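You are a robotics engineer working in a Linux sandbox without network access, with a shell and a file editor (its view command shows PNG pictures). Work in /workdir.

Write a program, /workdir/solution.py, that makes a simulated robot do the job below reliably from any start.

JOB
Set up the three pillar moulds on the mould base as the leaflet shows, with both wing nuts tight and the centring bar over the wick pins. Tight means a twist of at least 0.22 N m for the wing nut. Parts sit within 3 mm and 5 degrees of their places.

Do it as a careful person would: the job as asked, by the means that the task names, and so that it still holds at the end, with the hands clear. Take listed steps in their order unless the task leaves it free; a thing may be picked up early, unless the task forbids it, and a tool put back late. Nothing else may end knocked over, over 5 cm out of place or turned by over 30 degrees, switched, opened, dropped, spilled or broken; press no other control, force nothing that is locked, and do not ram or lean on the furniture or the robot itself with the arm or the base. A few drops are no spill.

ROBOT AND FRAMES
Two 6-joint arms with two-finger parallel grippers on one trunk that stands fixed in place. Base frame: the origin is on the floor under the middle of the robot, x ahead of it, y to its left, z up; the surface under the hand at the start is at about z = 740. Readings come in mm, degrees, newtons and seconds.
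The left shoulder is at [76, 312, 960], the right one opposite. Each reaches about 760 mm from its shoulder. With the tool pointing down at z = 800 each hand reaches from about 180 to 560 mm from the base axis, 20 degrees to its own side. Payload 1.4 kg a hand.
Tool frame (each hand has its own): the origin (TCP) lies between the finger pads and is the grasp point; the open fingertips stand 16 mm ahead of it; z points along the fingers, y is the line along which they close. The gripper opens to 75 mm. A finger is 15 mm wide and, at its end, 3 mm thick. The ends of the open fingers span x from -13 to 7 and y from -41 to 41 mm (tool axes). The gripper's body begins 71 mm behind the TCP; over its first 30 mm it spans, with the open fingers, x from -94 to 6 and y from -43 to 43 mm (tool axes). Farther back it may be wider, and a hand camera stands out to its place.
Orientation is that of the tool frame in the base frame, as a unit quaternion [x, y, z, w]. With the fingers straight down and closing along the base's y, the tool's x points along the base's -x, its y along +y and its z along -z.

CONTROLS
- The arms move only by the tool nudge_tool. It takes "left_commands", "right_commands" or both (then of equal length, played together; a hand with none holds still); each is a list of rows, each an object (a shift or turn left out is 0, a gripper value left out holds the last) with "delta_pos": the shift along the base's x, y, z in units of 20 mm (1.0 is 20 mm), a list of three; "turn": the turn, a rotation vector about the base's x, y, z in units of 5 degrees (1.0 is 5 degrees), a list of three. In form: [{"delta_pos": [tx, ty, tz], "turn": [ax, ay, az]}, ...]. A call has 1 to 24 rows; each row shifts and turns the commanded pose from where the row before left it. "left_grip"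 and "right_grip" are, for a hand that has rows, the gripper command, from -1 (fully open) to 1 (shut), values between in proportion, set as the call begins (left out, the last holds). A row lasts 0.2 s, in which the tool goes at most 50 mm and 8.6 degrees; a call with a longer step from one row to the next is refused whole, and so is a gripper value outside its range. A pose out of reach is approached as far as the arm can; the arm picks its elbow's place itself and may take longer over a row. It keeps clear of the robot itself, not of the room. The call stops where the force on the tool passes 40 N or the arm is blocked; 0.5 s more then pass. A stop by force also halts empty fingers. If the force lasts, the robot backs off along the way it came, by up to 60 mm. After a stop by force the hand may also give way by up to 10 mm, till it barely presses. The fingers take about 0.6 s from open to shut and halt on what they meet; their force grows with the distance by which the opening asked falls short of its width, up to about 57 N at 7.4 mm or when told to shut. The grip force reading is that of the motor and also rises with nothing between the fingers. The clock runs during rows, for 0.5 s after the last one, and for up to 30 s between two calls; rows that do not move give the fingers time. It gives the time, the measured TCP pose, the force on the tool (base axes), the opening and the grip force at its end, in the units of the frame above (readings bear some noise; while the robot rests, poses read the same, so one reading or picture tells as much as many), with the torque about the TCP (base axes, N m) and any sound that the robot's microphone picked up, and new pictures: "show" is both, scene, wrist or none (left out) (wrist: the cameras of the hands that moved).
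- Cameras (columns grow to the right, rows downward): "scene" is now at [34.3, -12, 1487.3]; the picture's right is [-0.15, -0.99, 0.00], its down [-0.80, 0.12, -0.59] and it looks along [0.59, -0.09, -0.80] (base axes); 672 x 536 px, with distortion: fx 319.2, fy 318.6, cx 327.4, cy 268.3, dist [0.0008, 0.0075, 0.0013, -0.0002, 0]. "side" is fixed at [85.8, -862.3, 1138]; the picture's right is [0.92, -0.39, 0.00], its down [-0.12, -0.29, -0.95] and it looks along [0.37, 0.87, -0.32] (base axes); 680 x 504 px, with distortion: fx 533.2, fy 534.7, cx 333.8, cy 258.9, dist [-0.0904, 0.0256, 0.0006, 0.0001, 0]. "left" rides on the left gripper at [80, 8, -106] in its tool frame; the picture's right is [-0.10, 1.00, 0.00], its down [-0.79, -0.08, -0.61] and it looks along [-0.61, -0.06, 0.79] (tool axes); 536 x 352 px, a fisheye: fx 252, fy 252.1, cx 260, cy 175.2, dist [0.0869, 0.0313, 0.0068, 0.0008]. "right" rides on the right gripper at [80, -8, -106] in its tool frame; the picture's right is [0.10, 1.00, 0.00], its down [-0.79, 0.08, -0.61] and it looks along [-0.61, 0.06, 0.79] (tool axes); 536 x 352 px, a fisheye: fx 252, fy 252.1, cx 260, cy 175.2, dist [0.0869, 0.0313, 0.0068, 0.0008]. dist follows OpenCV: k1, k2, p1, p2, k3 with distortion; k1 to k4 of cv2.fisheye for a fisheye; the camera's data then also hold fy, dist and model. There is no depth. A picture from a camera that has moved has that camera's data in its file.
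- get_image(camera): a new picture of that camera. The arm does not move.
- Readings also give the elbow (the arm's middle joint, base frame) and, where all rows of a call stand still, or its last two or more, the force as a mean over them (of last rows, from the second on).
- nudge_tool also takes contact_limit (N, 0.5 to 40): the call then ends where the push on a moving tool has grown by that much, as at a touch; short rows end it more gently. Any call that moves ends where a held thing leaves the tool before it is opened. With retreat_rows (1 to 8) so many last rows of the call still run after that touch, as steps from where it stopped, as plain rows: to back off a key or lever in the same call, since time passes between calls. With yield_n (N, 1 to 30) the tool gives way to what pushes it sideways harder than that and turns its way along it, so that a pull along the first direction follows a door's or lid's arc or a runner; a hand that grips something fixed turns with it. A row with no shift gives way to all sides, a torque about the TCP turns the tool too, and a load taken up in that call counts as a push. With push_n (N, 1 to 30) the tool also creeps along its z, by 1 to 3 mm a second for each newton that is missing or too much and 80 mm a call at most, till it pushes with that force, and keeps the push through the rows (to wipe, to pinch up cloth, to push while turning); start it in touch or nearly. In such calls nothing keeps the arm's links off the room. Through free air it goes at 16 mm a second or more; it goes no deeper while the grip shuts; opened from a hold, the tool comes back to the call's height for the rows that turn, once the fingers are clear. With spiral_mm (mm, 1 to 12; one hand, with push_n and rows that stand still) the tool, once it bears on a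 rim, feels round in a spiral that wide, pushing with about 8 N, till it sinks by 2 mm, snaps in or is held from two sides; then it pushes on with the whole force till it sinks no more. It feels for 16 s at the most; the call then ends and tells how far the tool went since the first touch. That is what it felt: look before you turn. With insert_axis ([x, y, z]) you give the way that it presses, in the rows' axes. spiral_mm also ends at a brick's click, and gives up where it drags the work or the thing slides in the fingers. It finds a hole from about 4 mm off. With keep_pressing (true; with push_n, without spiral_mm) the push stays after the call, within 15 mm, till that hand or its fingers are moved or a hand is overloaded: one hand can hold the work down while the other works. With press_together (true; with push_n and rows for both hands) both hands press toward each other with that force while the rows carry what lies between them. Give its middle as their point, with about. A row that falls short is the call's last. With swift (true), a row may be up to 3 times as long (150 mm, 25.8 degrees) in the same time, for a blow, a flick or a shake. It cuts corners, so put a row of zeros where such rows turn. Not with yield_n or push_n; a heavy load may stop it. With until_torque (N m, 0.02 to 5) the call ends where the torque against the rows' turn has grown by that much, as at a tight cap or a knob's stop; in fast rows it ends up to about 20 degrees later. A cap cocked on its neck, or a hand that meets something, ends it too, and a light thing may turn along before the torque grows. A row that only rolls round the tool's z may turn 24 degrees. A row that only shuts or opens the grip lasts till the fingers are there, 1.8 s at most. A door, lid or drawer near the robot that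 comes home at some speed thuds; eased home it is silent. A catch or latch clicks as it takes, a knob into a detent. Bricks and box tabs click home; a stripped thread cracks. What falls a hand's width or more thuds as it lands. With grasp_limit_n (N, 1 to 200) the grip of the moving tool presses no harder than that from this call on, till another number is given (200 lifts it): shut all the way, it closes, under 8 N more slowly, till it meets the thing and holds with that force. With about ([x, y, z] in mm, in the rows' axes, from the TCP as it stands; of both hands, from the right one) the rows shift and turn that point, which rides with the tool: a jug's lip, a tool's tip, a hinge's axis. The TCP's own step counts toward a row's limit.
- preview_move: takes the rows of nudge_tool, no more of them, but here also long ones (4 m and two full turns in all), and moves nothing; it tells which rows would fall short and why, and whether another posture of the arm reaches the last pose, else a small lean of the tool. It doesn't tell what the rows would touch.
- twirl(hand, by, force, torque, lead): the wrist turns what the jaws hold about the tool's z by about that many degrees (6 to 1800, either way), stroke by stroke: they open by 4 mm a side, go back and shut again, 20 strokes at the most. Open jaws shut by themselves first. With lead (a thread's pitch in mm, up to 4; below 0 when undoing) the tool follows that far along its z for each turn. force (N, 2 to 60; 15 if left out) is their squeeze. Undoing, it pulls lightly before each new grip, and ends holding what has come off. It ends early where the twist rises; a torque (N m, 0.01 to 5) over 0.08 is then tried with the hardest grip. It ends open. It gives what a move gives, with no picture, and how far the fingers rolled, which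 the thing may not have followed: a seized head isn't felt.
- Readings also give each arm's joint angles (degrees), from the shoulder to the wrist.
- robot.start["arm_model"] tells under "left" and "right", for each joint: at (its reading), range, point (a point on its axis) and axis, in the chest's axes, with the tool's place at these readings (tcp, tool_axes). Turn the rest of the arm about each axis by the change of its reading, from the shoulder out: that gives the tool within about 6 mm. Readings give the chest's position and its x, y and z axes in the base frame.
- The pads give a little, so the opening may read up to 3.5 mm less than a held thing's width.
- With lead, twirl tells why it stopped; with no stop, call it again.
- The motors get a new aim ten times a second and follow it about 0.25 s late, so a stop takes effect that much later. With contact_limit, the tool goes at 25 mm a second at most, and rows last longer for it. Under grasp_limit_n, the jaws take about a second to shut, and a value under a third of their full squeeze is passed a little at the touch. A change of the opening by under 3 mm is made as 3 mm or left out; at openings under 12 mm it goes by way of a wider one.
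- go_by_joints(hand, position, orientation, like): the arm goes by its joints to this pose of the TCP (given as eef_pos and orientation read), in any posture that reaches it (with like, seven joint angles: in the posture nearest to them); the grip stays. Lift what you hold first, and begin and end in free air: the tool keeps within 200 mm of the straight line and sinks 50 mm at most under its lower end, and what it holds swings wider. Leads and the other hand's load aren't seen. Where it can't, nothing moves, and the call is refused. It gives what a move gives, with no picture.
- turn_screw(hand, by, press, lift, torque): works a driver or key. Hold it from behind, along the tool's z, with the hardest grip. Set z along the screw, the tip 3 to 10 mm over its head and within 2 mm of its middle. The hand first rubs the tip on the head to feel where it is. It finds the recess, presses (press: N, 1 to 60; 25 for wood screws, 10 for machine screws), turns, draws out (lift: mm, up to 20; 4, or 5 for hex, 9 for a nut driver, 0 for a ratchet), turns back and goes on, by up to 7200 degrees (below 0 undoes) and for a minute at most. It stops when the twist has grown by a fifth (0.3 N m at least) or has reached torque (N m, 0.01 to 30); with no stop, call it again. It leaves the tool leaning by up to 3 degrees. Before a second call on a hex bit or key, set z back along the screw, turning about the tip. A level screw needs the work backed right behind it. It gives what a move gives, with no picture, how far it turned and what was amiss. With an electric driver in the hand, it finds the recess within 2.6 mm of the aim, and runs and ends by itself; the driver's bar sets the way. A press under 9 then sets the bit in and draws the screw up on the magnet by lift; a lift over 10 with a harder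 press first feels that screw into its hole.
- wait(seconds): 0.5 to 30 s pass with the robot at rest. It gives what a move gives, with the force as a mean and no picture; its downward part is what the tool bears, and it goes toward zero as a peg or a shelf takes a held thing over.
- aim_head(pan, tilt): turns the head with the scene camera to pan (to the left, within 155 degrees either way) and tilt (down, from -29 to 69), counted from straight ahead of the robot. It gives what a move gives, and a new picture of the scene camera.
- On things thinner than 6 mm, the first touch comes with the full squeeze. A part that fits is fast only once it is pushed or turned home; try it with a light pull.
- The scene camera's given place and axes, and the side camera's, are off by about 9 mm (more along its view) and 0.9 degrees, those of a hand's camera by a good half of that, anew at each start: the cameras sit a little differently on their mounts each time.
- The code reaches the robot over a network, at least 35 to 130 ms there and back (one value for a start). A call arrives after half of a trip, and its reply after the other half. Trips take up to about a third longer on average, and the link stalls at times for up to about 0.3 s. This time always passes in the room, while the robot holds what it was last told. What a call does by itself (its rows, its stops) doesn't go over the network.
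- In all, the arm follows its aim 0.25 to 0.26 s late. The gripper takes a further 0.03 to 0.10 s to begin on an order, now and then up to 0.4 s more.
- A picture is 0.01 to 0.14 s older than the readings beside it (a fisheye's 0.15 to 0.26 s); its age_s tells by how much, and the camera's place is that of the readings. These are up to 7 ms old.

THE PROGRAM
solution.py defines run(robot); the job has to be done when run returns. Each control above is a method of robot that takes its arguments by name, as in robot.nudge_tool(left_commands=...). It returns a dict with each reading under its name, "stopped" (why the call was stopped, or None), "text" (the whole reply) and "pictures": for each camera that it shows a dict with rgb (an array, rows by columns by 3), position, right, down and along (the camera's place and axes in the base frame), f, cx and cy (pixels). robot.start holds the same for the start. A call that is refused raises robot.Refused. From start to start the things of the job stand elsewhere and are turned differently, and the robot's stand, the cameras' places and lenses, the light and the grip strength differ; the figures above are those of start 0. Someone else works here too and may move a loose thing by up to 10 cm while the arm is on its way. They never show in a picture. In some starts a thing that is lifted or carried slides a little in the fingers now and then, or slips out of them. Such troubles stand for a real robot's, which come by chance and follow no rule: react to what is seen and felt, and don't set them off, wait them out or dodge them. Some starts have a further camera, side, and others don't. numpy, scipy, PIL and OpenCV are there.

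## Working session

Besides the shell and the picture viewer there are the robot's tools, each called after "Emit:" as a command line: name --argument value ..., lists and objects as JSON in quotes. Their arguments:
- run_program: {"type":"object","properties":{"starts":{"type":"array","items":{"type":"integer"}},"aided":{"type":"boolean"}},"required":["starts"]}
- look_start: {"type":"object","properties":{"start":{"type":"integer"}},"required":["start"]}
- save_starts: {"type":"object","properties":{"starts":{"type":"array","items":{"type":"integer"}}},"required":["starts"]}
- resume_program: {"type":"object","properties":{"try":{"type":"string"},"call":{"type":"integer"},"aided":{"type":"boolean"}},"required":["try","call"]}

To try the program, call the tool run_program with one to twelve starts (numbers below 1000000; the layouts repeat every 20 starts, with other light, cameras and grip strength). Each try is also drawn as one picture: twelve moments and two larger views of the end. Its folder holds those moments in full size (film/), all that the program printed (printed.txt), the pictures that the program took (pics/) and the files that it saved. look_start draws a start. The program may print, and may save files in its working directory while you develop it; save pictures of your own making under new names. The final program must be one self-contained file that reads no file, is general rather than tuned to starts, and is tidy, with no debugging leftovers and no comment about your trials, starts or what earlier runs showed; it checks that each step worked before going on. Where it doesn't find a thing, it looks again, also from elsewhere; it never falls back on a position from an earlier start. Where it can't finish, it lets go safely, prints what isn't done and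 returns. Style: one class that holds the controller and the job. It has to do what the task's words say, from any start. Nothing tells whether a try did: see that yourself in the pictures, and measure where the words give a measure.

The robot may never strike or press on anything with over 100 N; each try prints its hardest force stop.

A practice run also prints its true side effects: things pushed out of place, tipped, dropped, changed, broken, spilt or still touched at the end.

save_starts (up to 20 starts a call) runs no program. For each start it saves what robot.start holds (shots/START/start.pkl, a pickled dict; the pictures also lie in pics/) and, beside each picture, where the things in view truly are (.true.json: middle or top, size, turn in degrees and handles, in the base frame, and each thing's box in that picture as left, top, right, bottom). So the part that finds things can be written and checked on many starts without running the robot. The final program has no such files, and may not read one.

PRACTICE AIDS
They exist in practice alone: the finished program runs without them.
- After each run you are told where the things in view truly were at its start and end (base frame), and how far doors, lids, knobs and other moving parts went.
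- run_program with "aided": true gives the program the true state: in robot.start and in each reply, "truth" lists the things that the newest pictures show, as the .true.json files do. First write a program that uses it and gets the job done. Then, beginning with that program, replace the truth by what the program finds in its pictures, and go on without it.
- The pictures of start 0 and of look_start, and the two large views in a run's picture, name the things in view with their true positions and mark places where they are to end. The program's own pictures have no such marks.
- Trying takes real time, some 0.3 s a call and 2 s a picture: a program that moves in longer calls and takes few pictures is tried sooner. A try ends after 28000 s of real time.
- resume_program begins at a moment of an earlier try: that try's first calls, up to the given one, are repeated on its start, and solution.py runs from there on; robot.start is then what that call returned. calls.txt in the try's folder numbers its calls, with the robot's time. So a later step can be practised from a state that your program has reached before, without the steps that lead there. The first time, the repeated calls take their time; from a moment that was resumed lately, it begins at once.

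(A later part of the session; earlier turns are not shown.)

```bash
cd /workdir; cat src/vis.py src/kin.py
```

```text
from functools import lru_cache
from types import SimpleNamespace as Bag

import cv2
import numpy as np
from scipy.optimize import least_squares
from scipy.spatial import ConvexHull
from scipy.spatial.transform import Rotation

X, Y, Z = np.eye(3)


def unit(v):
    v = np.asarray(v, float)
    return v / (np.linalg.norm(v, axis=-1, keepdims=True) + 1e-12)


def turn(v):
    """Rotation matrix of a rotation vector in degrees."""
    return cv2.Rodrigues(np.radians(np.asarray(v, float)))[0]


def turn_of(R):
    return Rotation.from_matrix(R).as_rotvec(degrees=True)


def frame(p=(0, 0, 0), R=None):
    T = np.eye(4)
    T[:3, 3] = p
    if R is not None:
        T[:3, :3] = R
    return T


def inv(T):
    return frame(-T[:3, 3] @ T[:3, :3], T[:3, :3].T)


def put(T, P):
    return np.asarray(P, float) @ T[:3, :3].T + T[:3, 3]


def moved(T, d):
    """T shifted by d[:3] and turned by d[3:] about its own origin, in outer axes."""
    return frame(T[:3, 3] + d[:3], turn(d[3:]) @ T[:3, :3])


def gap(A, B):
    """The d with moved(B, d) == A."""
    return np.r_[A[:3, 3] - B[:3, 3], turn_of(A[:3, :3] @ B[:3, :3].T)]


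def solid(points, sign=1, style='step', pitch=3.0, tint=None):
    """A convex body (sign 1) or cavity (sign -1) with sample points along its edges."""
    points = np.asarray(points, float)
    hull = ConvexHull(points)
    normals = hull.equations[:, :3]
    rows = []
    for i, face in enumerate(hull.simplices):
        for k, j in enumerate(hull.neighbors[i]):
            if j > i and normals[i] @ normals[j] < .99999:
                a, b = points[np.delete(face, k)]
                length = np.linalg.norm(b - a)
                n = max(1, round(length / pitch))
                rows += [np.r_[a + (b - a) * (s + .5) / n, (b - a) / length, normals[i], normals[j], length / n]
                         for s in range(n)]
    return Bag(sign=sign, style=style, tint=tint, planes=np.unique(hull.equations.round(5), axis=0), edges=np.array(rows),
               points=points[hull.vertices], centre=points.mean(0),
               reach=np.linalg.norm(points - points.mean(0), axis=1).max())


def ring(r, z, x=0., n=None):
    a = np.linspace(0, 2 * np.pi, n or (48 if r > 12 else 24 if r > 3 else 16), endpoint=False)
    r = r / np.cos(a[1] / 2) ** .7
    return np.c_[x + r * np.cos(a), r * np.sin(a), z + 0 * a]


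def rod(r, z0, z1, x=0., r1=None, **more):
    low = ring(r, z0, x)
    return solid(np.r_[low, ring(r1 or r, z1, x, len(low))], **more)


def box(xs, ys, zs, **more):
    return solid([(x, y, z) for x in xs for y in ys for z in zs], **more)


def depth_in(solids, P, D, start=.15, end=None):
    """How much material the rays P + t D pass for t from start to end."""
    total = np.zeros(len(P))
    end = np.full(len(P), 1e4) if end is None else end
    for s in solids:
        w = s.centre - P
        near = np.flatnonzero((w * w).sum(1) - (w * D).sum(1) ** 2 < s.reach ** 2)
        if len(near):
            rate = D[near] @ s.planes[:, :3].T
            t = -(P[near] @ s.planes[:, :3].T + s.planes[:, 3]) / np.where(abs(rate) < 1e-9, 1e-9, rate)
            t0 = np.maximum(np.where(rate <= -1e-9, t, -1e9).max(1), start)
            t1 = np.minimum(np.where(rate > -1e-9, t, 1e9).min(1), end[near])
            total[near] += s.sign * np.maximum(t1 - t0, 0)
    return total


def make_view(pic):
    rgb = pic['rgb']
    axes = Rotation.from_matrix(np.array([pic['right'], pic['down'], pic['along']], float).T).as_matrix()
    v = Bag(rgb=rgb, T=frame(pic['position'], axes), f=np.array([pic['f'], pic.get('fy', pic['f'])]),
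            c=np.array([pic['cx'], pic['cy']]), k=np.array(pic.get('dist', np.zeros(5)), float),
            fish=pic.get('model') == 'fisheye', size=np.array(rgb.shape[1::-1]))
    smooth = cv2.GaussianBlur(rgb.astype(np.float32), (0, 0), .6)
    r, g, b = np.moveaxis(smooth, 2, 0)
    level = np.percentile(g, 80)
    v.dark = (smooth.max(2) < .55 * level) & (np.ptp(smooth, axis=2) < .12 * level)
    v.lab = np.dstack([(r + g + b) / 3, 1.6 * (r - g), 1.1 * ((r + g) / 2 - b)]) * np.float32(180 / level)
    total = r + g + b + .15 * level
    v.tints = {'red': (r - g) / total / .33, 'blue': (b - r) / total / .3, 'brass': (np.minimum(r, g) - b) / total / .24}
    v.images = {None: v.lab, **{name: np.minimum(t, 1.1)[..., None] * 120 for name, t in v.tints.items()}}
    v.free = np.ones(rgb.shape[:2], np.uint8)
    return v


def lens(v, C):
    """Pixels of points given in the camera's frame."""
    k = v.k
    if v.fish:
        r = np.hypot(C[..., 0], C[..., 1]) + 1e-9
        t = np.minimum(np.arctan2(r, C[..., 2]), 1.6)
        m = t * np.polyval([k[3], k[2], k[1], k[0], 1], t * t) / r
        return C[..., :2] * m[..., None] * v.f + v.c
    x, y = np.moveaxis(np.clip(C[..., :2] / np.maximum(C[..., 2:], 1), -2, 2), -1, 0)
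    rr = x * x + y * y
    m = np.polyval([k[4], k[1], k[0], 1], rr)
    return np.stack([x * m + 2 * k[2] * x * y + k[3] * (rr + 2 * x * x),
                     y * m + 2 * k[3] * x * y + k[2] * (rr + 2 * y * y)], -1) * v.f + v.c


def pixel(v, P):
    return lens(v, put(inv(v.T), P))


def ray(v, uv):
    uv = np.asarray(uv, float)
    w = (uv - v.c) / v.f
    for _ in range(40):
        r = np.linalg.norm(w, axis=-1, keepdims=True) + 1e-9
        C = np.concatenate([w * np.sin(r) / r, np.cos(r)] if v.fish else [w, r * 0 + 1], -1)
        w = w + .5 * (uv - lens(v, C * 100)) / v.f
    return unit(C) @ v.T[:3, :3].T


def at_height(v, uv, z):
    d = ray(v, uv)
    return v.T[:3, 3] + d * ((z - v.T[2, 3]) / np.minimum(d[..., 2], -.05))[..., None]


def sample(image, uv):
    flat = uv.reshape(-1, 2).astype(np.float32)
    flat = np.r_[flat, np.zeros((-len(flat) % 512, 2), np.float32)].reshape(-1, 512, 2)
    out = cv2.remap(image, flat, None, cv2.INTER_LINEAR, borderMode=cv2.BORDER_REPLICATE)
    return out.reshape((-1,) + image.shape[2:])[:uv.size // 2].reshape(uv.shape[:-1] + image.shape[2:])


def outline(v, shape, T, others=()):
    """The edge points of a shape at T that the view should show."""
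    eye = put(inv(T), v.T[:3, 3])
    parts = []
    for i, s in enumerate(shape):
        if s.style:
            e = s.edges
            d = eye - e[:, :3]
            limb = (d * e[:, 6:9]).sum(1) * (d * e[:, 9:12]).sum(1) < 0
            sharp = (e[:, 6:9] * e[:, 9:12]).sum(1) < .8
            keep = limb if s.tint or s.style == 'limb' else sharp | (limb & (s.sign > 0))
            if s.style in ('line', 'top'):
                keep = (e[:, 2] > s.points[:, 2].max() - .01)
            parts.append(np.c_[e[keep], np.full(keep.sum(), s.style == 'line'), np.full(keep.sum(), i)])
    e = np.concatenate(parts)
    P = put(T, e[:, :3])
    uv = pixel(v, P)
    along = pixel(v, P + .1 * e[:, 3:6] @ T[:3, :3].T) - uv
    ok = ((uv > 3) & (uv < v.size - 4)).all(1)
    ok[ok] = v.free[tuple(uv[ok, ::-1].round().astype(int).T)] > 0
    for body, at in [(shape, T), *others]:
        Q = put(inv(at), P[ok])
        D = put(inv(at), v.T[:3, 3]) - Q
        start = -300 if body is shape and shape[0].tint else .15
        ok[ok] = depth_in(body, Q, unit(D), start, np.linalg.norm(D, axis=1)) < .3
    e, uv, along = e[ok], uv[ok], along[ok]
    return Bag(P=e[:, :3], tangent=e[:, 3:6], uv=uv, normal=unit(along[:, ::-1] * [1, -1]), line=e[:, 13] > 0,
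               part=e[:, 14].astype(int), tint=shape[0].tint, span=np.minimum(np.linalg.norm(along, axis=1) * 10 * e[:, 12], 6))


def profiles(v, o, reach):
    """Edge strength across each outline point, every half pixel."""
    s = np.arange(-2 * reach - 3, 2 * reach + 3.1) / 2
    along = o.normal[:, ::-1] * [1, -1]
    uv = o.uv[:, None, None] + o.normal[:, None, None] * s[:, None, None] + along[:, None, None] * np.c_[[-1, 0, 1]]
    I = sample(v.images[o.tint], uv).mean(2)
    step = np.linalg.norm(I[:, 4:-2] - I[:, 2:-4], axis=2)
    dip = np.maximum(np.minimum(I[:, 6:, 0], I[:, :-6, 0]) - I[:, 3:-3, 0], 0)
    dip = np.where(dip > 0, (I[:, 6:, 0] + I[:, :-6, 0]) / 2 - I[:, 3:-3, 0], 0)
    return s[3:-3], np.where(o.line[:, None], dip, step)


def match(v, o, reach):
    """The nearest clear edge across each outline point: its offset in pixels and its weight."""
    s, g = profiles(v, o, reach)
    mid, before, after = g[:, 1:-1], g[:, :-2], g[:, 2:]
    worth = (mid >= before) * (mid > after) * mid / (mid + 12) * np.exp(-(s[1:-1] / reach) ** 2)
    i = np.arange(len(g)), worth.argmax(1)
    offset = s[1:-1][i[1]] + .25 * (after[i] - before[i]) / np.maximum(2 * mid[i] - before[i] - after[i], 1e-3)
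    weight = (worth[i] > 0) * mid[i] ** 2 / (mid[i] ** 2 + 36)
    return np.clip(offset, -reach, reach), weight


def fit(views, shape, T, doubt, others=(), reaches=(5, 3, 2, 2), prior=None, slack=.01):
    """Move the shape till its edges lie on those in the views.

    doubt is how far (mm, degrees) the prior may be off; each view may be shifted by about slack mm."""
    prior = T if prior is None else prior
    n = 6 + 2 * len(views)
    stiff = np.diag([0] * 6 + [(np.linalg.norm(v.T[:3, 3] - T[:3, 3]) / v.f[0] / slack) ** 2 for v in views for _ in 'uv'])
    stiff[:6, :6] = np.diag(1 / np.array(doubt, float) ** 2) if np.ndim(doubt) == 1 else np.linalg.inv(doubt)
    shifts = np.zeros((len(views), 2))
    for reach in reaches:
        rows, misses, weights, spans = [], [], [], []
        for i, v in enumerate(views):
            o = outline(v, shape, T, others)
            if len(o.P) > 5:
                A = np.zeros((len(o.P), n))
                A[:, :6] = np.transpose([((pixel(v, put(moved(T, d), o.P)) - o.uv) * o.normal).sum(1) * 20
                                         for d in np.eye(6) / 20])
                A[:, 6 + 2 * i:8 + 2 * i] = o.normal
                o.uv = o.uv + shifts[i]
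                offset, weight = match(v, o, reach)
                rows, misses, weights, spans = rows + [A], misses + [-offset], weights + [weight], spans + [o.span]
        if not rows:
            return Bag(T=T, score=0., seen=0., info=stiff[:6, :6])
        A, r, weight, span = map(np.concatenate, (rows, misses, weights, spans))
        d = np.zeros(n)
        for soft in (reach / 2, reach / 3, reach / 4, reach / 5):
            w = .5 * weight * span / (1 + ((r + A @ d) / soft) ** 2)
            info = A.T @ (A * w[:, None]) + stiff
            d = -np.linalg.solve(info, A.T @ (w * r) + stiff @ np.r_[gap(T, prior), shifts.ravel()])
        T, shifts = moved(T, d[:6]), shifts + d[6:].reshape(-1, 2)
    return Bag(T=T, score=(weight * span) @ np.exp(-(r + A @ d) ** 2) / span.sum(), seen=span.sum(),
               info=np.linalg.inv(np.linalg.inv(info)[:6, :6]))


def grain(v, blur):
    """Edge direction as a doubled-angle vector that saturates with contrast."""
    if not hasattr(v, 'grain'):
        gx, gy = (cv2.Sobel(v.lab, -1, *d) / 8 for d in ((1, 0), (0, 1)))
        v.grain = np.dstack([(gx * gx - gy * gy).sum(2), 2 * (gx * gy).sum(2)])
        v.grain *= (v.free / ((gx * gx + gy * gy).sum(2) + 30))[..., None]
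    return cv2.GaussianBlur(v.grain, (0, 0), blur)


def slide(v, shape, T, reach, others=(), turns=(0,), scales=(1,)):
    """Search shifts of the outline within reach pixels; gives the pose that fits best."""
    o = outline(v, shape, T, others)
    if len(o.P) < 6:
        return T
    field = grain(v, 1.2)
    eye = v.T[:3, 3]
    middle = put(T, o.P).mean(0)
    sight = unit(middle - eye)
    across = unit(np.cross(sight, v.T[:3, 1]))
    plane = np.array([across, np.cross(sight, across)]) * np.linalg.norm(middle - eye) / v.f[0]
    steps = np.arange(-reach, reach + .1, 1.5)
    steps = np.stack(np.meshgrid(steps, steps), -1).reshape(-1, 2)
    double = np.c_[o.normal[:, 0] ** 2 - o.normal[:, 1] ** 2, 2 * o.normal.prod(1)] * o.span[:, None]
    best = []
    for angle in turns:
        for scale in scales:
            S = frame(middle + (middle - eye) * (scale - 1), turn(sight * angle)) @ frame(-middle) @ T
            P = put(S, o.P)
            uv = pixel(v, P)
            slope = np.array([pixel(v, P + d) - uv for d in plane])
            votes = np.einsum('snk,nk->s', sample(field, uv + np.tensordot(steps, slope, 1)), double)
            votes *= 1 - .15 * (steps ** 2).sum(1) / reach ** 2
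            best.append((votes.max(), frame(steps[votes.argmax()] @ plane) @ S))
    return max(best, key=lambda b: b[0])[1]
from vis import *
#--
JOINTS = [0, 1, 3, 4, 5, 6]
STIFFNESS = np.radians([80, 80, 80, 10, 10, 10]) * 1000
SAG = np.array([0, .03, .03, .3, .75, .5])


def spin(axis, degrees):
    """Rotation matrices about one axis for an array of angles."""
    K = np.cross(np.eye(3), axis)
    a = np.radians(degrees)[..., None, None]
    return np.eye(3) + np.sin(a) * K + (1 - np.cos(a)) * (K @ K)


def angle(axis, a, b):
    """The angle from a to b about the axis, in degrees."""
    return np.degrees(np.arctan2(np.cross(a, b) @ axis, (a * b).sum(-1) - (a @ axis) * (b @ axis)))


def wrap(degrees, period=360):
    return (degrees + period / 2) % period - period / 2


def reading(reply, side):
    return frame(reply[side + '_eef_pos'], Rotation.from_quat(reply[side + '_orientation']).as_matrix())


def make_arm(start, side):
    model = start['arm_model'][side]
    chest = frame(start['chest position'], np.array(start['chest axes']).T)
    arm = Bag(side=side, at=np.array(model['at'])[JOINTS], limits=np.array(model['range'])[JOINTS],
              points=put(chest, model['point'])[JOINTS], axes=unit(model['axis'])[JOINTS] @ chest[:3, :3].T,
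              home=chest @ frame(model['tcp'], Rotation.from_matrix(np.array(model['tool_axes']).T).as_matrix()))
    arm.wrist = arm.points[5] + arm.axes[5] * ((arm.points[4] - arm.points[5]) @ arm.axes[5])
    return arm


def links(arm, q):
    """How far each of the six links has moved from its place in the arm's model; q may be an array of postures."""
    q = np.asarray(q, float)
    out = np.zeros((6,) + q.shape[:-1] + (4, 4))
    out[..., 3, 3] = 1
    for i, (point, axis) in enumerate(zip(arm.points, arm.axes)):
        R = spin(axis, q[..., i] - arm.at[i])
        out[i, ..., :3, :3], out[i, ..., :3, 3] = R, point - R @ point
        if i:
            out[i] = out[i - 1] @ out[i]
    return out


def forward(arm, q):
    return links(arm, q)[5] @ arm.home


def inverse(arm, T):
    """The elbow-up joint angles for one or many tool poses; the elbow is straight where the arm is too short."""
    up, pitch, _, _, swing, roll = arm.axes
    foot, shoulder, elbow, forearm = arm.points[:4]

    def apply(R, v):
        return (R @ v[..., None])[..., 0]
    G = T @ inv(arm.home)
    wrist = G[..., :3, :3] @ arm.wrist + G[..., :3, 3] - foot
    outward = np.cross(up, pitch) * np.sign(np.cross(up, pitch) @ (arm.wrist - foot))
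    q1 = angle(up, outward, wrist)
    R = spin(up, -q1) @ G[..., :3, :3]
    lean = angle(pitch, roll, R @ roll)
    R = spin(pitch, -lean) @ R
    q5 = angle(swing, roll, R @ roll)
    q6 = angle(roll, swing, spin(swing, -q5) @ R @ swing)
    span = apply(spin(up, -q1), wrist) + foot - spin(pitch, lean) @ (arm.wrist - forearm) - shoulder
    upper, lower = elbow - shoulder, forearm - elbow
    a, b = np.linalg.norm(upper), np.linalg.norm(lower)
    cos = ((span * span).sum(-1) - a * a - b * b) / (2 * a * b)
    bend = angle(pitch, upper, lower)
    q3 = np.sign(bend) * np.degrees(np.arccos(np.clip(cos, -1, 1))) - bend
    q2 = angle(pitch, upper + spin(pitch, q3) @ lower, span)
    middle = arm.limits.mean(1)
    return middle + wrap(arm.at + np.stack([q1, q2, q3, lean - q2 - q3, q5, q6], -1) - middle)


def gravity(arm, q):
    """The torque (N m) of the arm's own weight at each joint."""
    L = links(arm, q)
    p = arm.points
    masses = [(1, .6, (p[1] + p[2]) / 2), (1, .7, p[2]), (2, .5, (p[2] + p[3]) / 2), (2, .4, p[3]), (3, .4, p[4]),
              (4, .4, p[5]), (5, .7, put(arm.home, [-35, 0, -85]))]
    torque = np.zeros(np.shape(q))
    for i in range(1, 6):
        lever = sum(kg * (L[k] @ [*at, 1] - L[i] @ [*p[i], 1]) for k, kg, at in masses if k >= i)[..., :3]
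        torque[..., i] = (np.cross(lever, -.0098 * Z) * (L[i][..., :3, :3] @ arm.axes[i])).sum(-1)
    return torque


def strain(arm, q, point, force):
    """How far the joints' aims must lie beyond the joints for the arm to push on a point with a force."""
    L = links(arm, q)
    levers = point - np.einsum('nij,nj->ni', L[:, :3], np.c_[arm.points, np.ones(6)])
    return (np.cross(levers, force) * np.einsum('nij,nj->ni', L[:, :3, :3], arm.axes)).sum(1) / STIFFNESS


def set_errors(arm, errors):
    """Take on the errors of the camera's mount, the joints' zeros, their sag and the arm's foot."""
    mount, arm.offset, sag, foot = errors
    arm.mount = arm.given @ frame(mount[:3], turn(mount[3:]))
    arm.sag = SAG + sag
    arm.foot = arm.stand = frame(arm.points[0] + foot[:3], turn(foot[3:] - .9 * Y)) @ frame(-arm.points[0])


def carried(arm, q, play=0):
    """Where the tool truly is at these joint readings."""
    return arm.foot @ forward(arm, q + play + arm.offset + arm.sag * gravity(arm, q))


def joints(arm, T):
    """The joint readings at which the tool truly is at these poses."""
    q = inverse(arm, inv(arm.foot) @ T)
    return q - arm.offset - arm.sag * gravity(arm, q)


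def between(A, B, step=30., degrees=6.):
    """Poses on the straight way from A to B, without A."""
    d = gap(B, A)
    n = int(max(np.linalg.norm(d[:3]) / step, np.linalg.norm(d[3:]) / degrees)) + 1
    return np.array([moved(A, d * (i + 1) / n) for i in range(n)])


def pointing(azimuth, tilt=0., roll=0.):
    """Tool axes that point down, leaning toward the azimuth by tilt and rolled about the tool's own z."""
    return spin(Z, azimuth) @ spin(Y, 180 - np.asarray(tilt, float)) @ spin(Z, roll)


def frames(p, R):
    """An array of poses from arrays of places and axes."""
    T = np.zeros(np.broadcast_shapes(np.shape(p)[:-1], np.shape(R)[:-2]) + (4, 4))
    T[..., :3, :3], T[..., :3, 3], T[..., 3, 3] = R, p, 1
    return T


def spread(*axes):
    """All combinations of the given values, one flat array for each axis."""
    return [a.ravel() for a in np.meshgrid(*(np.asarray(a, float) for a in axes), indexing='ij')]


def room(arm, q):
    """How many degrees the postures keep from the joints' limits and from a stretched elbow."""
    limits = arm.limits + [[0, 0], [0, 0], [26, -18], [0, 0], [15, -15], [0, 0]]
    return np.minimum(q - limits[:, 0], limits[:, 1] - q).min(-1)


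@lru_cache
def hand_balls(opening):
    """Balls (x, y, z, radius) in the tool frame that fill the hand, the more amply the farther from its tips."""
    balls = []
    for z in (14.5, 11, 7, 2, -4, -11, -19, -28, -38, -48):
        r = np.interp(z, [-48, -36, -11, 16], [12.5, 9, 3.8, 1.4])
        back = np.interp(z, [-45, -38, -24, 0, 16], [-97, -70, -42, -21, -7.6])
        for x in np.linspace(back + r, 6.5 - r, int((6.5 - back) / max(1.8 * r, 4)) + 1):
            balls += [(x, side * (opening / 2 + r), z, r) for side in (-1, 1)]
    balls += [(x, y, -60, 15) for x in (-82, -58, -33, -8) for y in (-32, -11, 11, 32)]
    balls += [(x, y, -84, 15) for x in (-82, -45, -8) for y in (-30, 0, 30)]
    balls += [(-44, 0, z, 32) for z in (-110, -140, -170)] + [(85, 0, -117, 26), (50, 0, -120, 14), (15, 0, -120, 16)]
    balls = np.array(balls, float)
    balls[:, 3] += .03 * (14.5 - balls[:, 2])
    return balls


def distance(thing, P):
    """Signed distance of points from a thing's blocks (middle, half sizes, whether round about z)."""
    Q = put(inv(thing.T), P)
    least = np.full(Q.shape[:-1], 1e3)
    for block in thing.blocks:
        d = abs(Q - block[:3])
        if block[6]:
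            d[..., 0], d[..., 1] = np.hypot(d[..., 0], d[..., 1]), -1e3
        d -= block[3:6]
        least = np.minimum(least, np.linalg.norm(np.maximum(d, 0), axis=-1) + np.minimum(d.max(-1), 0))
    return least
```

```bash
cd /workdir; cat src/shapes.py
```

```text
from kin import *
#--
TABLE, BOARD = 740., 749.
SIZES = {'large': (60, 28.5), 'medium': (0, 24.5), 'small': (-60, 20.5)}
POST, DECK, FLOOR, SHOULDER, STUD = 106., 20., 18.5, 101.8, 116.
SEAL_FLOOR, PIN_FOOT = 22.5, 5.
ROUND = frames(np.zeros(3), spin(Z, np.arange(0, 360, 15)))


def block(xs, ys, zs):
    return [np.mean(xs), np.mean(ys), np.mean(zs), np.ptp(xs) / 2, np.ptp(ys) / 2, np.ptp(zs) / 2, 0]


def drum(r, z0, z1, x=0.):
    return [x, 0, (z0 + z1) / 2, r, r, (z1 - z0) / 2, 1]


def make_thing(kind, shape, blocks, **more):
    return Bag(**{'kind': kind, 'name': kind, 'shape': shape, 'blocks': np.array(blocks, float), 'T': None,
                  'seat': None, 'push': 4, 'shake': 3, 'leans': [0], 'give': [1.2, .3, 1.2, .7, 1.5, .7], **more})


def grasp(at, tilt, width, yaw=0., pad=(-2, 0, 5), cost=0.):
    """A way to hold a part: the pads' point lies at a point of the part, the tool leans about its closing line."""
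    R = pointing(yaw, tilt)
    return Bag(T=frame(at - R @ pad, R), pad=np.array(pad, float), width=width, touch=False, cost=cost + ((tilt - 8) / 25) ** 2)


def tip_grasp(at, tilt, width, yaw=0., cost=0., middle=False):
    """A grasp with the very tips, whose lowest corner comes down to the point's height."""
    x = np.interp(tilt, [-40, 0, 40], [-7, -2.5, 3] if middle else [-6.5, -1, 5.5])
    lift = max((6.5 - x) * np.sin(np.radians(tilt)), (-7.6 - x) * np.sin(np.radians(tilt)))
    return grasp(at + Z * lift, tilt, width, yaw, (x, 0, 16), cost)


def corners(part):
    return np.concatenate([s.points for s in part.shape if s.sign > 0])


def resting(part, lean):
    """The pose of a part that rests on the origin, leaning by so much about its x."""
    T = frame(R=turn(X * lean))
    points = put(T, corners(part))
    return frame(-np.r_[(points.min(0) + points.max(0))[:2] / 2, points[:, 2].min()]) @ T


def make_base():
    shape = [box((-120, 120), (-41.8, 41.8), (0, DECK))]
    blocks = [block((-120, 120), (-42, 42), (0, DECK))]
    for x, r in SIZES.values():
        shape += [rod(r + 1.1, 16.75, DECK, x, sign=-1, style=None), rod(r + 1.1, 18.74, 18.75, x, sign=0, style='line'),
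                  rod(2.3, 6, 16.75, x, sign=-1, style='top')]
    for x in (-POST, POST):
        shape += [rod(8.75, DECK, SHOULDER, x), rod(3.8, SHOULDER, 113.5, x)]
        blocks += [drum(9, DECK, SHOULDER, x), drum(4, SHOULDER, STUD, x)]
    return make_thing('base', shape, blocks)


def make_board(name, *ledges):
    sides = [((-130, 130), (-110, 110), (0, 9)), *ledges]
    return make_thing('board', [box(*s, pitch=6) for s in sides], [block(*s) for s in sides], name=name)


def make_seal(size):
    x, r = SIZES[size]
    shape = [rod(r, 0, 13, tint='red'), rod(2.4, 0, 4, sign=-1, style=None), rod(r - 3.2, 4, 13, sign=-1, style=None)]
    grasps = [tip_grasp(np.array([0, side * (r - 1.6), 6.]), tilt, 3, middle=True) for side in (-1, 1) for tilt in (-24, -12, 0, 12, 24, 36, 46)]
    return make_thing('seal', shape, [drum(r, 0, 13)], name=size + ' seal', home=frame([x, 0, FLOOR]), same=ROUND,
                      grasps=grasps, rise=7, mouth=1.5, force=20, give=[2.5, .4, 1.2, 2, 2, .5])


def make_pin(size):
    shape = [rod(2, 0, 126)]
    grasps = [grasp(Z * z, tilt, 4, cost=(z - 70) / 8) for tilt in range(6, 67, 10) for z in (70, 85, 100)]
    return make_thing('pin', shape, [drum(2, 0, 126)], name=size + ' wick pin', home=frame([SIZES[size][0], 0, PIN_FOOT]),
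                      same=ROUND, grasps=grasps, rise=31, mouth=17.5, force=200, push=22)


def make_tube(size):
    x, r = SIZES[size]
    shape = [rod(r - 4, 0, 80, style='limb'), rod(r - 5.5, 0, 80, sign=-1)]
    same = np.r_[ROUND, ROUND @ frame(Z * 80, turn(X * 180))]
    return make_thing('tube', shape, [drum(r - 4, 0, 77)], name=size + ' tube', home=frame([x, 0, SEAL_FLOOR]), same=same,
                      grasps=[grasp(Z * 67, tilt, 2 * r - 8) for tilt in range(-48, 85, 12)], rise=122, mouth=9, force=15, shake=5, leans=[0, 90])


def make_plate():
    shape = [box((-118, 118), (-28, 28), (0, 6), tint='blue')]
    shape += [rod(r - 6.5, 0, 6, x, sign=-1, tint='blue') for x, r in SIZES.values()]
    shape += [rod(4.5, 0, 6, x, sign=-1, tint='blue') for x in (-POST, POST)]
    grasps = [tip_grasp(np.array([x, 0, -4.]), tilt, 56, yaw, cost=12 + (x / 25) ** 2)
              for x in (-25, 0, 25) for tilt in (-15, 0, 15, 30) for yaw in (0, 180)]
    grasps += [tip_grasp(np.array([27.85, 0, 0]), tilt, 23, yaw, middle=True) for tilt in (-12, 0, 12, 24) for yaw in (90, 270)]
    return make_thing('plate', shape, [block((-118, 118), (-28, 28), (0, 6))], name='clamp plate',
                      home=frame(Z * SHOULDER), same=np.eye(4)[None], grasps=grasps, rise=42, mouth=14, force=40, shake=5)


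def make_bar():
    shape = [box((-76, 76), (-8, 8), (0, 12), pitch=2)]
    for x, _ in SIZES.values():
        shape += [rod(2.4, 9.4, 12, x, r1=4.5, sign=-1, style='top'), rod(2.4, 0, 9.4, x, sign=-1, style=None)]
    grasps = [tip_grasp(np.array([x, 0, 2.5]), tilt, 16, cost=(x / 40) ** 2) for x in (-30, 0, 30) for tilt in (-15, 0, 15, 30, 42)]
    return make_thing('bar', shape, [block((-76, 76), (-8, 8), (0, 12))], name='centring bar',
                      home=frame(Z * (SHOULDER + 6)), same=ROUND[::12], grasps=grasps, rise=36, mouth=29, force=20)


def make_nut(x):
    wing = [(7.5, 0), (14.8, 5.1), (19.7, 12), (19.1, 18.8), (13, 20), (8, 17.5), (5.4, 9.6)]
    shape = [solid(np.r_[ring(7.5, 0, n=24), ring(6.1, 10, n=24)], tint='brass', pitch=1.5)]
    shape += [solid([(side * a, y, z) for a, z in wing for y in (-1.4, 1.4)], tint='brass', pitch=1.5) for side in (-1, 1)]
    grasps = [tip_grasp(Z * 7., tilt, 39, 90) for tilt in (-12, 0, 15, 27, 38, 48)]
    for side in (-1, 1):
        rest = frame(R=turn(X * 116 * side)) 
        for tilt in (-35, -30, -15, 0, 15, 30, 42, 47):
            g = tip_grasp(put(rest, Z * 15) - 3 * Z, tilt, 39, 90)
            g.T, g.touch, g.cost = inv(rest) @ g.T, True, g.cost / 3
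            grasps.append(g)
    return make_thing('nut', shape, [drum(7.5, 0, 10), block((-19.7, 19.7), (-1.5, 1.5), (3, 20))],
                      name='wing nut', home=frame([x, 0, STUD]), same=ROUND[::12], grasps=grasps, rise=12, mouth=2, force=25, leans=[0, 116])
```

```bash
cd /workdir; cat src/ctl.py
```

```text
from shapes import *
#--
ERROR_SPREAD = np.array([[5, 5, 12, .8, .8, .8], [.7, .7, .7, 2.5, 2, 2.5], [.1, .04, .04, .25, .3, .3], [8, 8, 3, .5, .4, .1]])
PLAY = np.array([.1, 0, 0, 0, 0, .07])
FRICTION = np.array([.11, .3, .18, .22, .22, .19])
FOLDED = [-28, 123, 82, 90]
BACK = 45.
FINGER = np.array([(6.5, 17.5, -36), (6.5, 7.05, -11), (6.5, 2.2, 16), (6.5, 0, 16), (-7.6, 0, 16), (-20.8, 0, 0), (-34.7, 0, -24)])


class Setback(Exception):
    """A step has not worked."""


class Moulds:
    def __init__(self, robot):
        self.robot, self.now = robot, robot.start
        self.arms = self.left, self.right = [make_arm(robot.start, side) for side in ('left', 'right')]
        for arm in self.arms:
            arm.given = inv(reading(self.now, arm.side)) @ make_view(robot.start['pictures'][arm.side]).T
            arm.q = np.array(self.now[arm.side + '_joint angles'])[JOINTS]
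            arm.play, arm.lead = np.zeros((2, 6))
            arm.opening, arm.held, arm.sights, arm.marks = 75., None, [], []
            set_errors(arm, np.zeros((4, 6)))
        self.errors = np.zeros(60)
        self.base, self.plate, self.bar = make_base(), make_plate(), make_bar()
        self.boards = [make_board('seal board', ((80, 106), (-95, 95), (9, 31))),
                       make_board('clamp board', *[((x - 3.8, x + 3.8), (-106, 2), (9, 18)) for x in (-60.4, 60.4)])]
        self.seals, self.pins, self.tubes = ([make(size) for size in SIZES] for make in (make_seal, make_pin, make_tube))
        self.nuts = [make_nut(x) for x in (-POST, POST)]
        self.parts = [*self.seals, *self.pins, *self.tubes, self.plate, *self.nuts, self.bar]
        self.landmarks = [self.base, *self.boards]
        self.things = self.landmarks + self.parts

    # Moving

    def call(self, name, **arguments):
        self.now = getattr(self.robot, name)(**arguments)
        for arm in self.arms:
            q = np.array(self.now[arm.side + '_joint angles'])[JOINTS]
            arm.q, arm.play = q, np.clip(arm.play + arm.q - q, -PLAY, PLAY)
        return self.now['stopped'] or ('out of reach' if 'out of reach' in self.now['text'] else None)

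    def pose(self, arm):
        """Where the tool truly is."""
        return carried(arm, arm.q, arm.play) @ inv(forward(arm, arm.q)) @ reading(self.now, arm.side)

    def steer(self, arm, postures, rest=2, **options):
        """Move the arm's aim as from the first posture through the others; gives why it was stopped, if it was."""
        aims = [forward(arm, postures[0])]
        for q in postures[1:]:
            aims += list(between(aims[-1], forward(arm, q), 49, 8.5))
        steps = [gap(B, A) for A, B in zip(aims, aims[1:])] + [np.zeros(6)] * rest
        lead, arm.lead = arm.lead + postures[-1] - postures[0] + joints(arm, self.pose(arm)), np.zeros(6)
        for first in range(0, len(steps), 24):
            rows = [{'delta_pos': (d[:3] / 20).tolist(), 'turn': (d[3:] / 5).tolist()} for d in steps[first:first + 24]]
            stopped = self.call('nudge_tool', **{arm.side + '_commands': rows}, **options)
            if arm.held and self.now[arm.side + '_opening'] < arm.held.width - 3:
                raise Setback('it slipped out of the fingers')
            if stopped:
                return stopped
        arm.lead = lead - joints(arm, self.pose(arm))

    def follow(self, arm, path, rest=2, touch=False, **options):
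        """Lead the tool from where it is through the poses, allowing for the lag that friction gives each joint."""
        q = joints(arm, np.r_[[self.pose(arm)], path])
        lags = [np.clip(arm.lead, -FRICTION, FRICTION)]
        for step in np.diff(q, axis=0):
            lags.append(np.clip(lags[-1] + 3 * step, -FRICTION, FRICTION))
        stopped = self.steer(arm, q + lags - lags[0], rest, **options)
        if not touch:
            arm.lead = np.clip(arm.lead, -FRICTION, FRICTION)
        return stopped

    def bear(self, arm, T, point, force, shake=0., drift=0.):
        """Aim at a pose so that the arm pushes there with a force, circling sideways so that nothing jams."""
        q = joints(arm, T)
        start, end = joints(arm, self.pose(arm)) + arm.lead, q + drift + strain(arm, q, put(T, point), force)
        way = np.linspace(start, end, 3)
        if shake:
            radius = np.array([.5, 1, 1, 1, 1, 1, 1, .8, .6, .3, 0])[:, None] * shake
            a = np.radians(np.arange(len(radius)) * 60)
            circle = joints(arm, frames(T[:3, 3] + radius * np.c_[np.cos(a), np.sin(a), 0 * a], T[:3, :3])) - q
            way = np.r_[way[:2], end + circle]
        return self.steer(arm, way, 1)

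    def relax(self, arm):
        """Take the load off the arm where it stands."""
        self.bear(arm, self.pose(arm), np.zeros(3), np.zeros(3))

    def line(self, arm, T, step=8., **options):
        return self.follow(arm, between(self.pose(arm), T, step, step / 2), **options)

    def settle(self, arm, T, within=1., tries=4, point=(0, 0, 0)):
        """Go to a pose near by, and make up for the joints' softness till the tool's point is there."""
        for _ in range(tries):
            at = self.pose(arm)
            if np.linalg.norm((put(T, point) - put(at, point)) * [1, 1, .5]) < within and np.linalg.norm(gap(T, at)[3:]) < 1:
                break
            self.line(arm, T)

    def grip(self, arm, opening, force=200):
        arm.opening = float(round(opening))
        self.call('nudge_tool', **{arm.side + '_commands': [{}], arm.side + '_grip': 1 - arm.opening / 37.5}, grasp_limit_n=force)
        return self.now[arm.side + '_opening']

    def clearance(self, arm, poses, opening=None, skip=None, touch=False):
        """The least distance of the hand, and of what it holds, from the things around, for each pose."""
        balls = hand_balls(arm.opening if opening is None else opening)
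        if touch:
            balls = balls - np.outer(np.interp(balls[:, 2], [-15, 5], [0, 4]), [0, 0, 0, 1])
        if arm.held:
            skip = arm.held.part
            edges = put(arm.held.T, np.concatenate([s.edges[::5, :3] for s in skip.shape if s.sign > 0]))
            balls = np.r_[balls, np.insert(edges[::1 + len(edges) // 150], 3, 1, axis=1)]
        P = np.einsum('nij,mj->nmi', poses[:, :3, :3], balls[:, :3]) + poses[:, None, :3, 3]
        motor = [[*(arm.wrist + (arm.points[4] - arm.wrist) * k), 1] for k in (1, 1.7)]
        P = np.concatenate([P, (links(arm, inverse(arm, poses))[3] @ np.transpose(motor))[:, :3].swapaxes(1, 2)], 1)
        radius = np.r_[balls[:, 3], 40, 40]
        return self.least_gap(P, radius, skip)

    def least_gap(self, P, radius, skip):
        """The least distance from the things for each row of balls."""
        least = (P[..., 2] - TABLE - radius).min(1)
        middle = P.mean(1)
        size = np.linalg.norm(P - middle[:, None], axis=2).max(1)
        for thing in self.things:
            if thing.T is not None and thing is not skip:
                near = distance(thing, middle) < size + np.minimum(least, 60) + np.max(radius)
                if near.any():
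                    least[near] = np.minimum(least[near], (distance(thing, P[near]) - radius).min(1))
        return least

    def raised(self, arm, T, rise):
        """The posture with the tool that much higher, drawn toward the shoulder as far as its reach needs."""
        inward = unit((arm.points[0] - T[:3, 3]) * [1, 1, 0])
        q = joints(arm, frames(T[:3, 3] + Z * rise + np.outer(np.arange(0, 200, 10), inward), T[:3, :3]))
        fine = np.flatnonzero(room(arm, q) > min(2, room(arm, joints(arm, T)) - .1))
        return q[fine[0]] if len(fine) else joints(arm, T)

    def travel(self, arm, T, margin=20.):
        """Go to a pose by the lowest way that keeps clear of the things."""
        best, ends = None, (self.pose(arm), T)
        for height in (0, 830, 870, 910, 950, 990, 1030, 1070):
            stations = [joints(arm, ends[0]), *(self.raised(arm, E, max(0, height - E[2, 3])) for E in ends), joints(arm, T)]
            q = np.concatenate([np.linspace(a, b, 41) for a, b in zip(stations, stations[1:])])
            path = carried(arm, q)
            effort = np.maximum(np.linalg.norm(np.diff(path[:, :3, 3], axis=0), axis=1) / 38,
                                np.linalg.norm(turn_of(path[1:, :3, :3] @ path[:-1, :3, :3].swapaxes(1, 2)), axis=1) / 7)
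            effort = np.r_[0, effort.cumsum()] + 1e-9 * np.arange(len(q))

            def sampled(n):
                return carried(arm, np.transpose([np.interp(np.linspace(0, effort[-1], n), effort, j) for j in q.T]))
            path = sampled(int(effort[-1] * 3) + 3)
            free = self.clearance(arm, path)
            away = np.linalg.norm(path[:, None, :3, 3] - path[[0, -1], :3, 3], axis=2) * .3
            spare = (free - np.minimum(margin, (free[[0, -1]] + away - 1).min(1))).min()
            if best is None or spare > best[0]:
                best = spare, sampled(int(effort[-1]) + 2)[1:]
            if spare >= 0:
                break
        return self.follow(arm, best[1], rest=3)

    def park(self, arm):
        self.travel(arm, carried(arm, np.array([0 if arm is self.left else -60, *FOLDED, 0.])))

    def fold(self, arm):
        """Draw the hand in toward its shoulder, so that it swings clear of the furniture at the side."""
        self.follow(arm, carried(arm, np.linspace(arm.q, [arm.q[0], *FOLDED, arm.q[5]], 7)[1:]), rest=0)

    # Seeing

    def around(self, thing):
        """The shapes and poses of the things that may hide a part of this one."""
        return [(t.shape, t.T) for t in self.things
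                if t is not thing and t.T is not None and t.shape and distance(t, thing.T[None, :3, 3])[0] < 150]

    def refit(self, thing, views, reach, doubt, slack=.01):
        others = self.around(thing)
        T = slide(views[-1], thing.shape, thing.T, reach, others)
        return fit(views, thing.shape, T, doubt, others, prior=thing.T, slack=slack)

    def snap(self, arm):
        v = make_view(self.robot.get_image(camera=arm.side)['pictures'][arm.side])
        v.T = self.pose(arm) @ arm.mount
        hand = np.zeros_like(v.free)
        finger = np.r_[FINGER, [(-70, 0, -40), (6.5, 0, -71), (6.5, 32, -60)]] + Y * self.now[arm.side + '_opening'] / 2
        body = [(x, y, z) for x in (-94, 10) for y in (-75, 0, 75) for z in (-58, -110)]
        for points in (finger, finger * [1, -1, 1], body):
            cv2.fillConvexPoly(hand, cv2.convexHull(lens(v, put(inv(arm.mount), points)).astype(np.int32)), 1)
        hand = cv2.morphologyEx(cv2.dilate(hand, np.ones((9, 9))) & v.dark, cv2.MORPH_OPEN, np.ones((3, 3)))
        v.free = 1 - cv2.dilate(hand, np.ones((7, 7)))
        return v

    def look(self, arm, at):
        """A picture of a place; the base or the board next to it shows where the hand is, better than the joints do."""
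        arm.foot = arm.stand
        v = self.snap(arm)
        mark = min(self.landmarks, key=lambda t: distance(t, at[None])[0])
        found = self.refit(mark, [v], 9, [2, 2, 2, .4, .4, .4])
        v.anchored = found.score > .45
        if v.anchored:
            arm.foot = mark.T @ inv(found.T) @ arm.foot
        v.T = self.pose(arm) @ arm.mount
        return v

    def vantages(self, arm, target, ranges, margin):
        """Tool poses that look at a point, the most upright first."""
        azimuth = angle(Z, X, target - arm.points[0])
        side, tilt, roll, stand = spread((-75, -50, -25, 0, 25, 50, 75), (0, 15, 30, 45, 60), range(-135, 136, 45), ranges)
        R = pointing(azimuth + side, tilt, roll)
        poses = frames(target - R[:, :, 2] * stand[:, None], R)[np.argsort(tilt + abs(roll) + abs(side), kind='stable')]
        poses = poses[(room(arm, joints(arm, poses)) > 6) & (poses[:, :3, :3] @ arm.mount[:3, 3] @ Z > 20)]
        return poses[self.clearance(arm, poses) > margin]

    def adjust(self, guesses):
        """Fit the arms' errors and the landmarks' places to all sights of them and of the fingers."""
        def misses(x):
            places = x[48:].reshape(3, 4)
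            for mark, guess, d in zip(self.landmarks, guesses, places):
                mark.T = moved(guess, np.r_[d[:3], 0, 0, d[3]])
            out = [(places / [20, 20, .3, 5]).ravel()]
            for arm, errors in zip(self.arms, x[:48].reshape(2, 4, 6)):
                set_errors(arm, errors)
                out.append((errors / ERROR_SPREAD).ravel())
                if arm.sights:
                    tools = carried(arm, np.array([s.q for s in arm.sights]), np.array([s.play for s in arm.sights]))
                    out += [s.weight @ gap(T @ s.rest @ arm.mount @ s.T, s.mark.T) for s, T in zip(arm.sights, tools)]
                out += [((lens(m.view, put(inv(arm.mount), m.P)) - m.uv) * m.normal).sum(1) * m.weight for m in arm.marks]
            return np.concatenate(out)
        self.errors = least_squares(misses, self.errors, loss='soft_l1', f_scale=2, max_nfev=6).x
        return misses(self.errors)

    def sight(self, arm, v, mark, reach):
        T = slide(v, mark.shape, mark.T, reach, turns=(-4, 0, 4), scales=(.93, .97, 1.02))
        found = fit([v], mark.shape, T, [20] * 3 + [5] * 3, reaches=(6, 5, 3, 2, 2))
        if found.score > .5 and found.seen > 500:
            doubt = 4 * np.linalg.inv(found.info) + np.diag([.4, .4, .4, .12, .12, .15]) ** 2
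            arm.sights.append(Bag(q=arm.q, play=arm.play, rest=inv(forward(arm, arm.q)) @ reading(self.now, arm.side), mark=mark,
                                  T=inv(v.T) @ found.T, weight=np.linalg.cholesky(np.linalg.inv(doubt)).T))

    def mark_fingers(self, arm, v, opening, reach):
        """Where the view shows the edges of the fingers."""
        corners = FINGER + Y * (opening / 2 + .5)
        P, along = np.concatenate([
            [np.linspace(a, b, 2 * n + 1)[1::2], np.tile(unit(b - a), (n, 1))]
            for i, n in ((0, 14), (1, 10), (2, 3), (4, 9), (5, 10)) for a, b in (corners[i:i + 2], corners[i:i + 2] * [1, -1, 1])], 1)
        uv = lens(v, put(inv(arm.mount), P))
        normal = unit((lens(v, put(inv(arm.mount), P + along / 10)) - uv)[:, ::-1] * [1, -1])
        offset, weight = match(v, Bag(uv=uv, normal=normal, line=np.zeros(len(P), bool), tint=None), reach)
        return Bag(view=v, P=P, uv=uv + normal * offset[:, None], normal=normal, weight=weight * 2 / reach)

    def calibrate(self):
        """Look at the base and the boards from many postures, and learn how the arms and cameras truly sit."""
        guesses = [mark.T for mark in self.landmarks]
        for arm, board in zip(self.arms, self.boards):
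            views = []
            for mark, count in ((self.base, 10), (board, 5)):
                far = mark is board or np.linalg.norm(mark.T[:2, 3] - arm.points[0, :2]) > 600
                poses = self.vantages(arm, mark.T[:3, 3] + 40 * Z, (130, 170, 220) if far else (100, 130, 170), 40)
                q = joints(arm, poses) * [2, .5, .5, 1, 1.5, .6]
                chosen = [0]
                while len(chosen) < min(count, len(q)):
                    chosen.append(np.linalg.norm(q[:, None] - q[chosen], axis=2).min(1).argmax())
                for i in [0] + sorted(chosen[1:], key=lambda i: q[i, 5]):
                    self.travel(arm, poses[i], 35)
                    views.append(self.snap(arm))
                    self.sight(arm, views[-1], mark, 45 if sum(s.mark is mark for s in arm.sights) < 2 else 15)
                    self.adjust(guesses)
            fingers = make_view({**self.robot.start['pictures'][arm.side],
                                 'rgb': np.percentile([v.rgb for v in views], 75, axis=0).astype(np.uint8)})
            for reach in (10, 6, 4, 2, 2):
                arm.marks = [self.mark_fingers(arm, fingers, 75, reach)]
                self.adjust(guesses)
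            self.park(arm)
```

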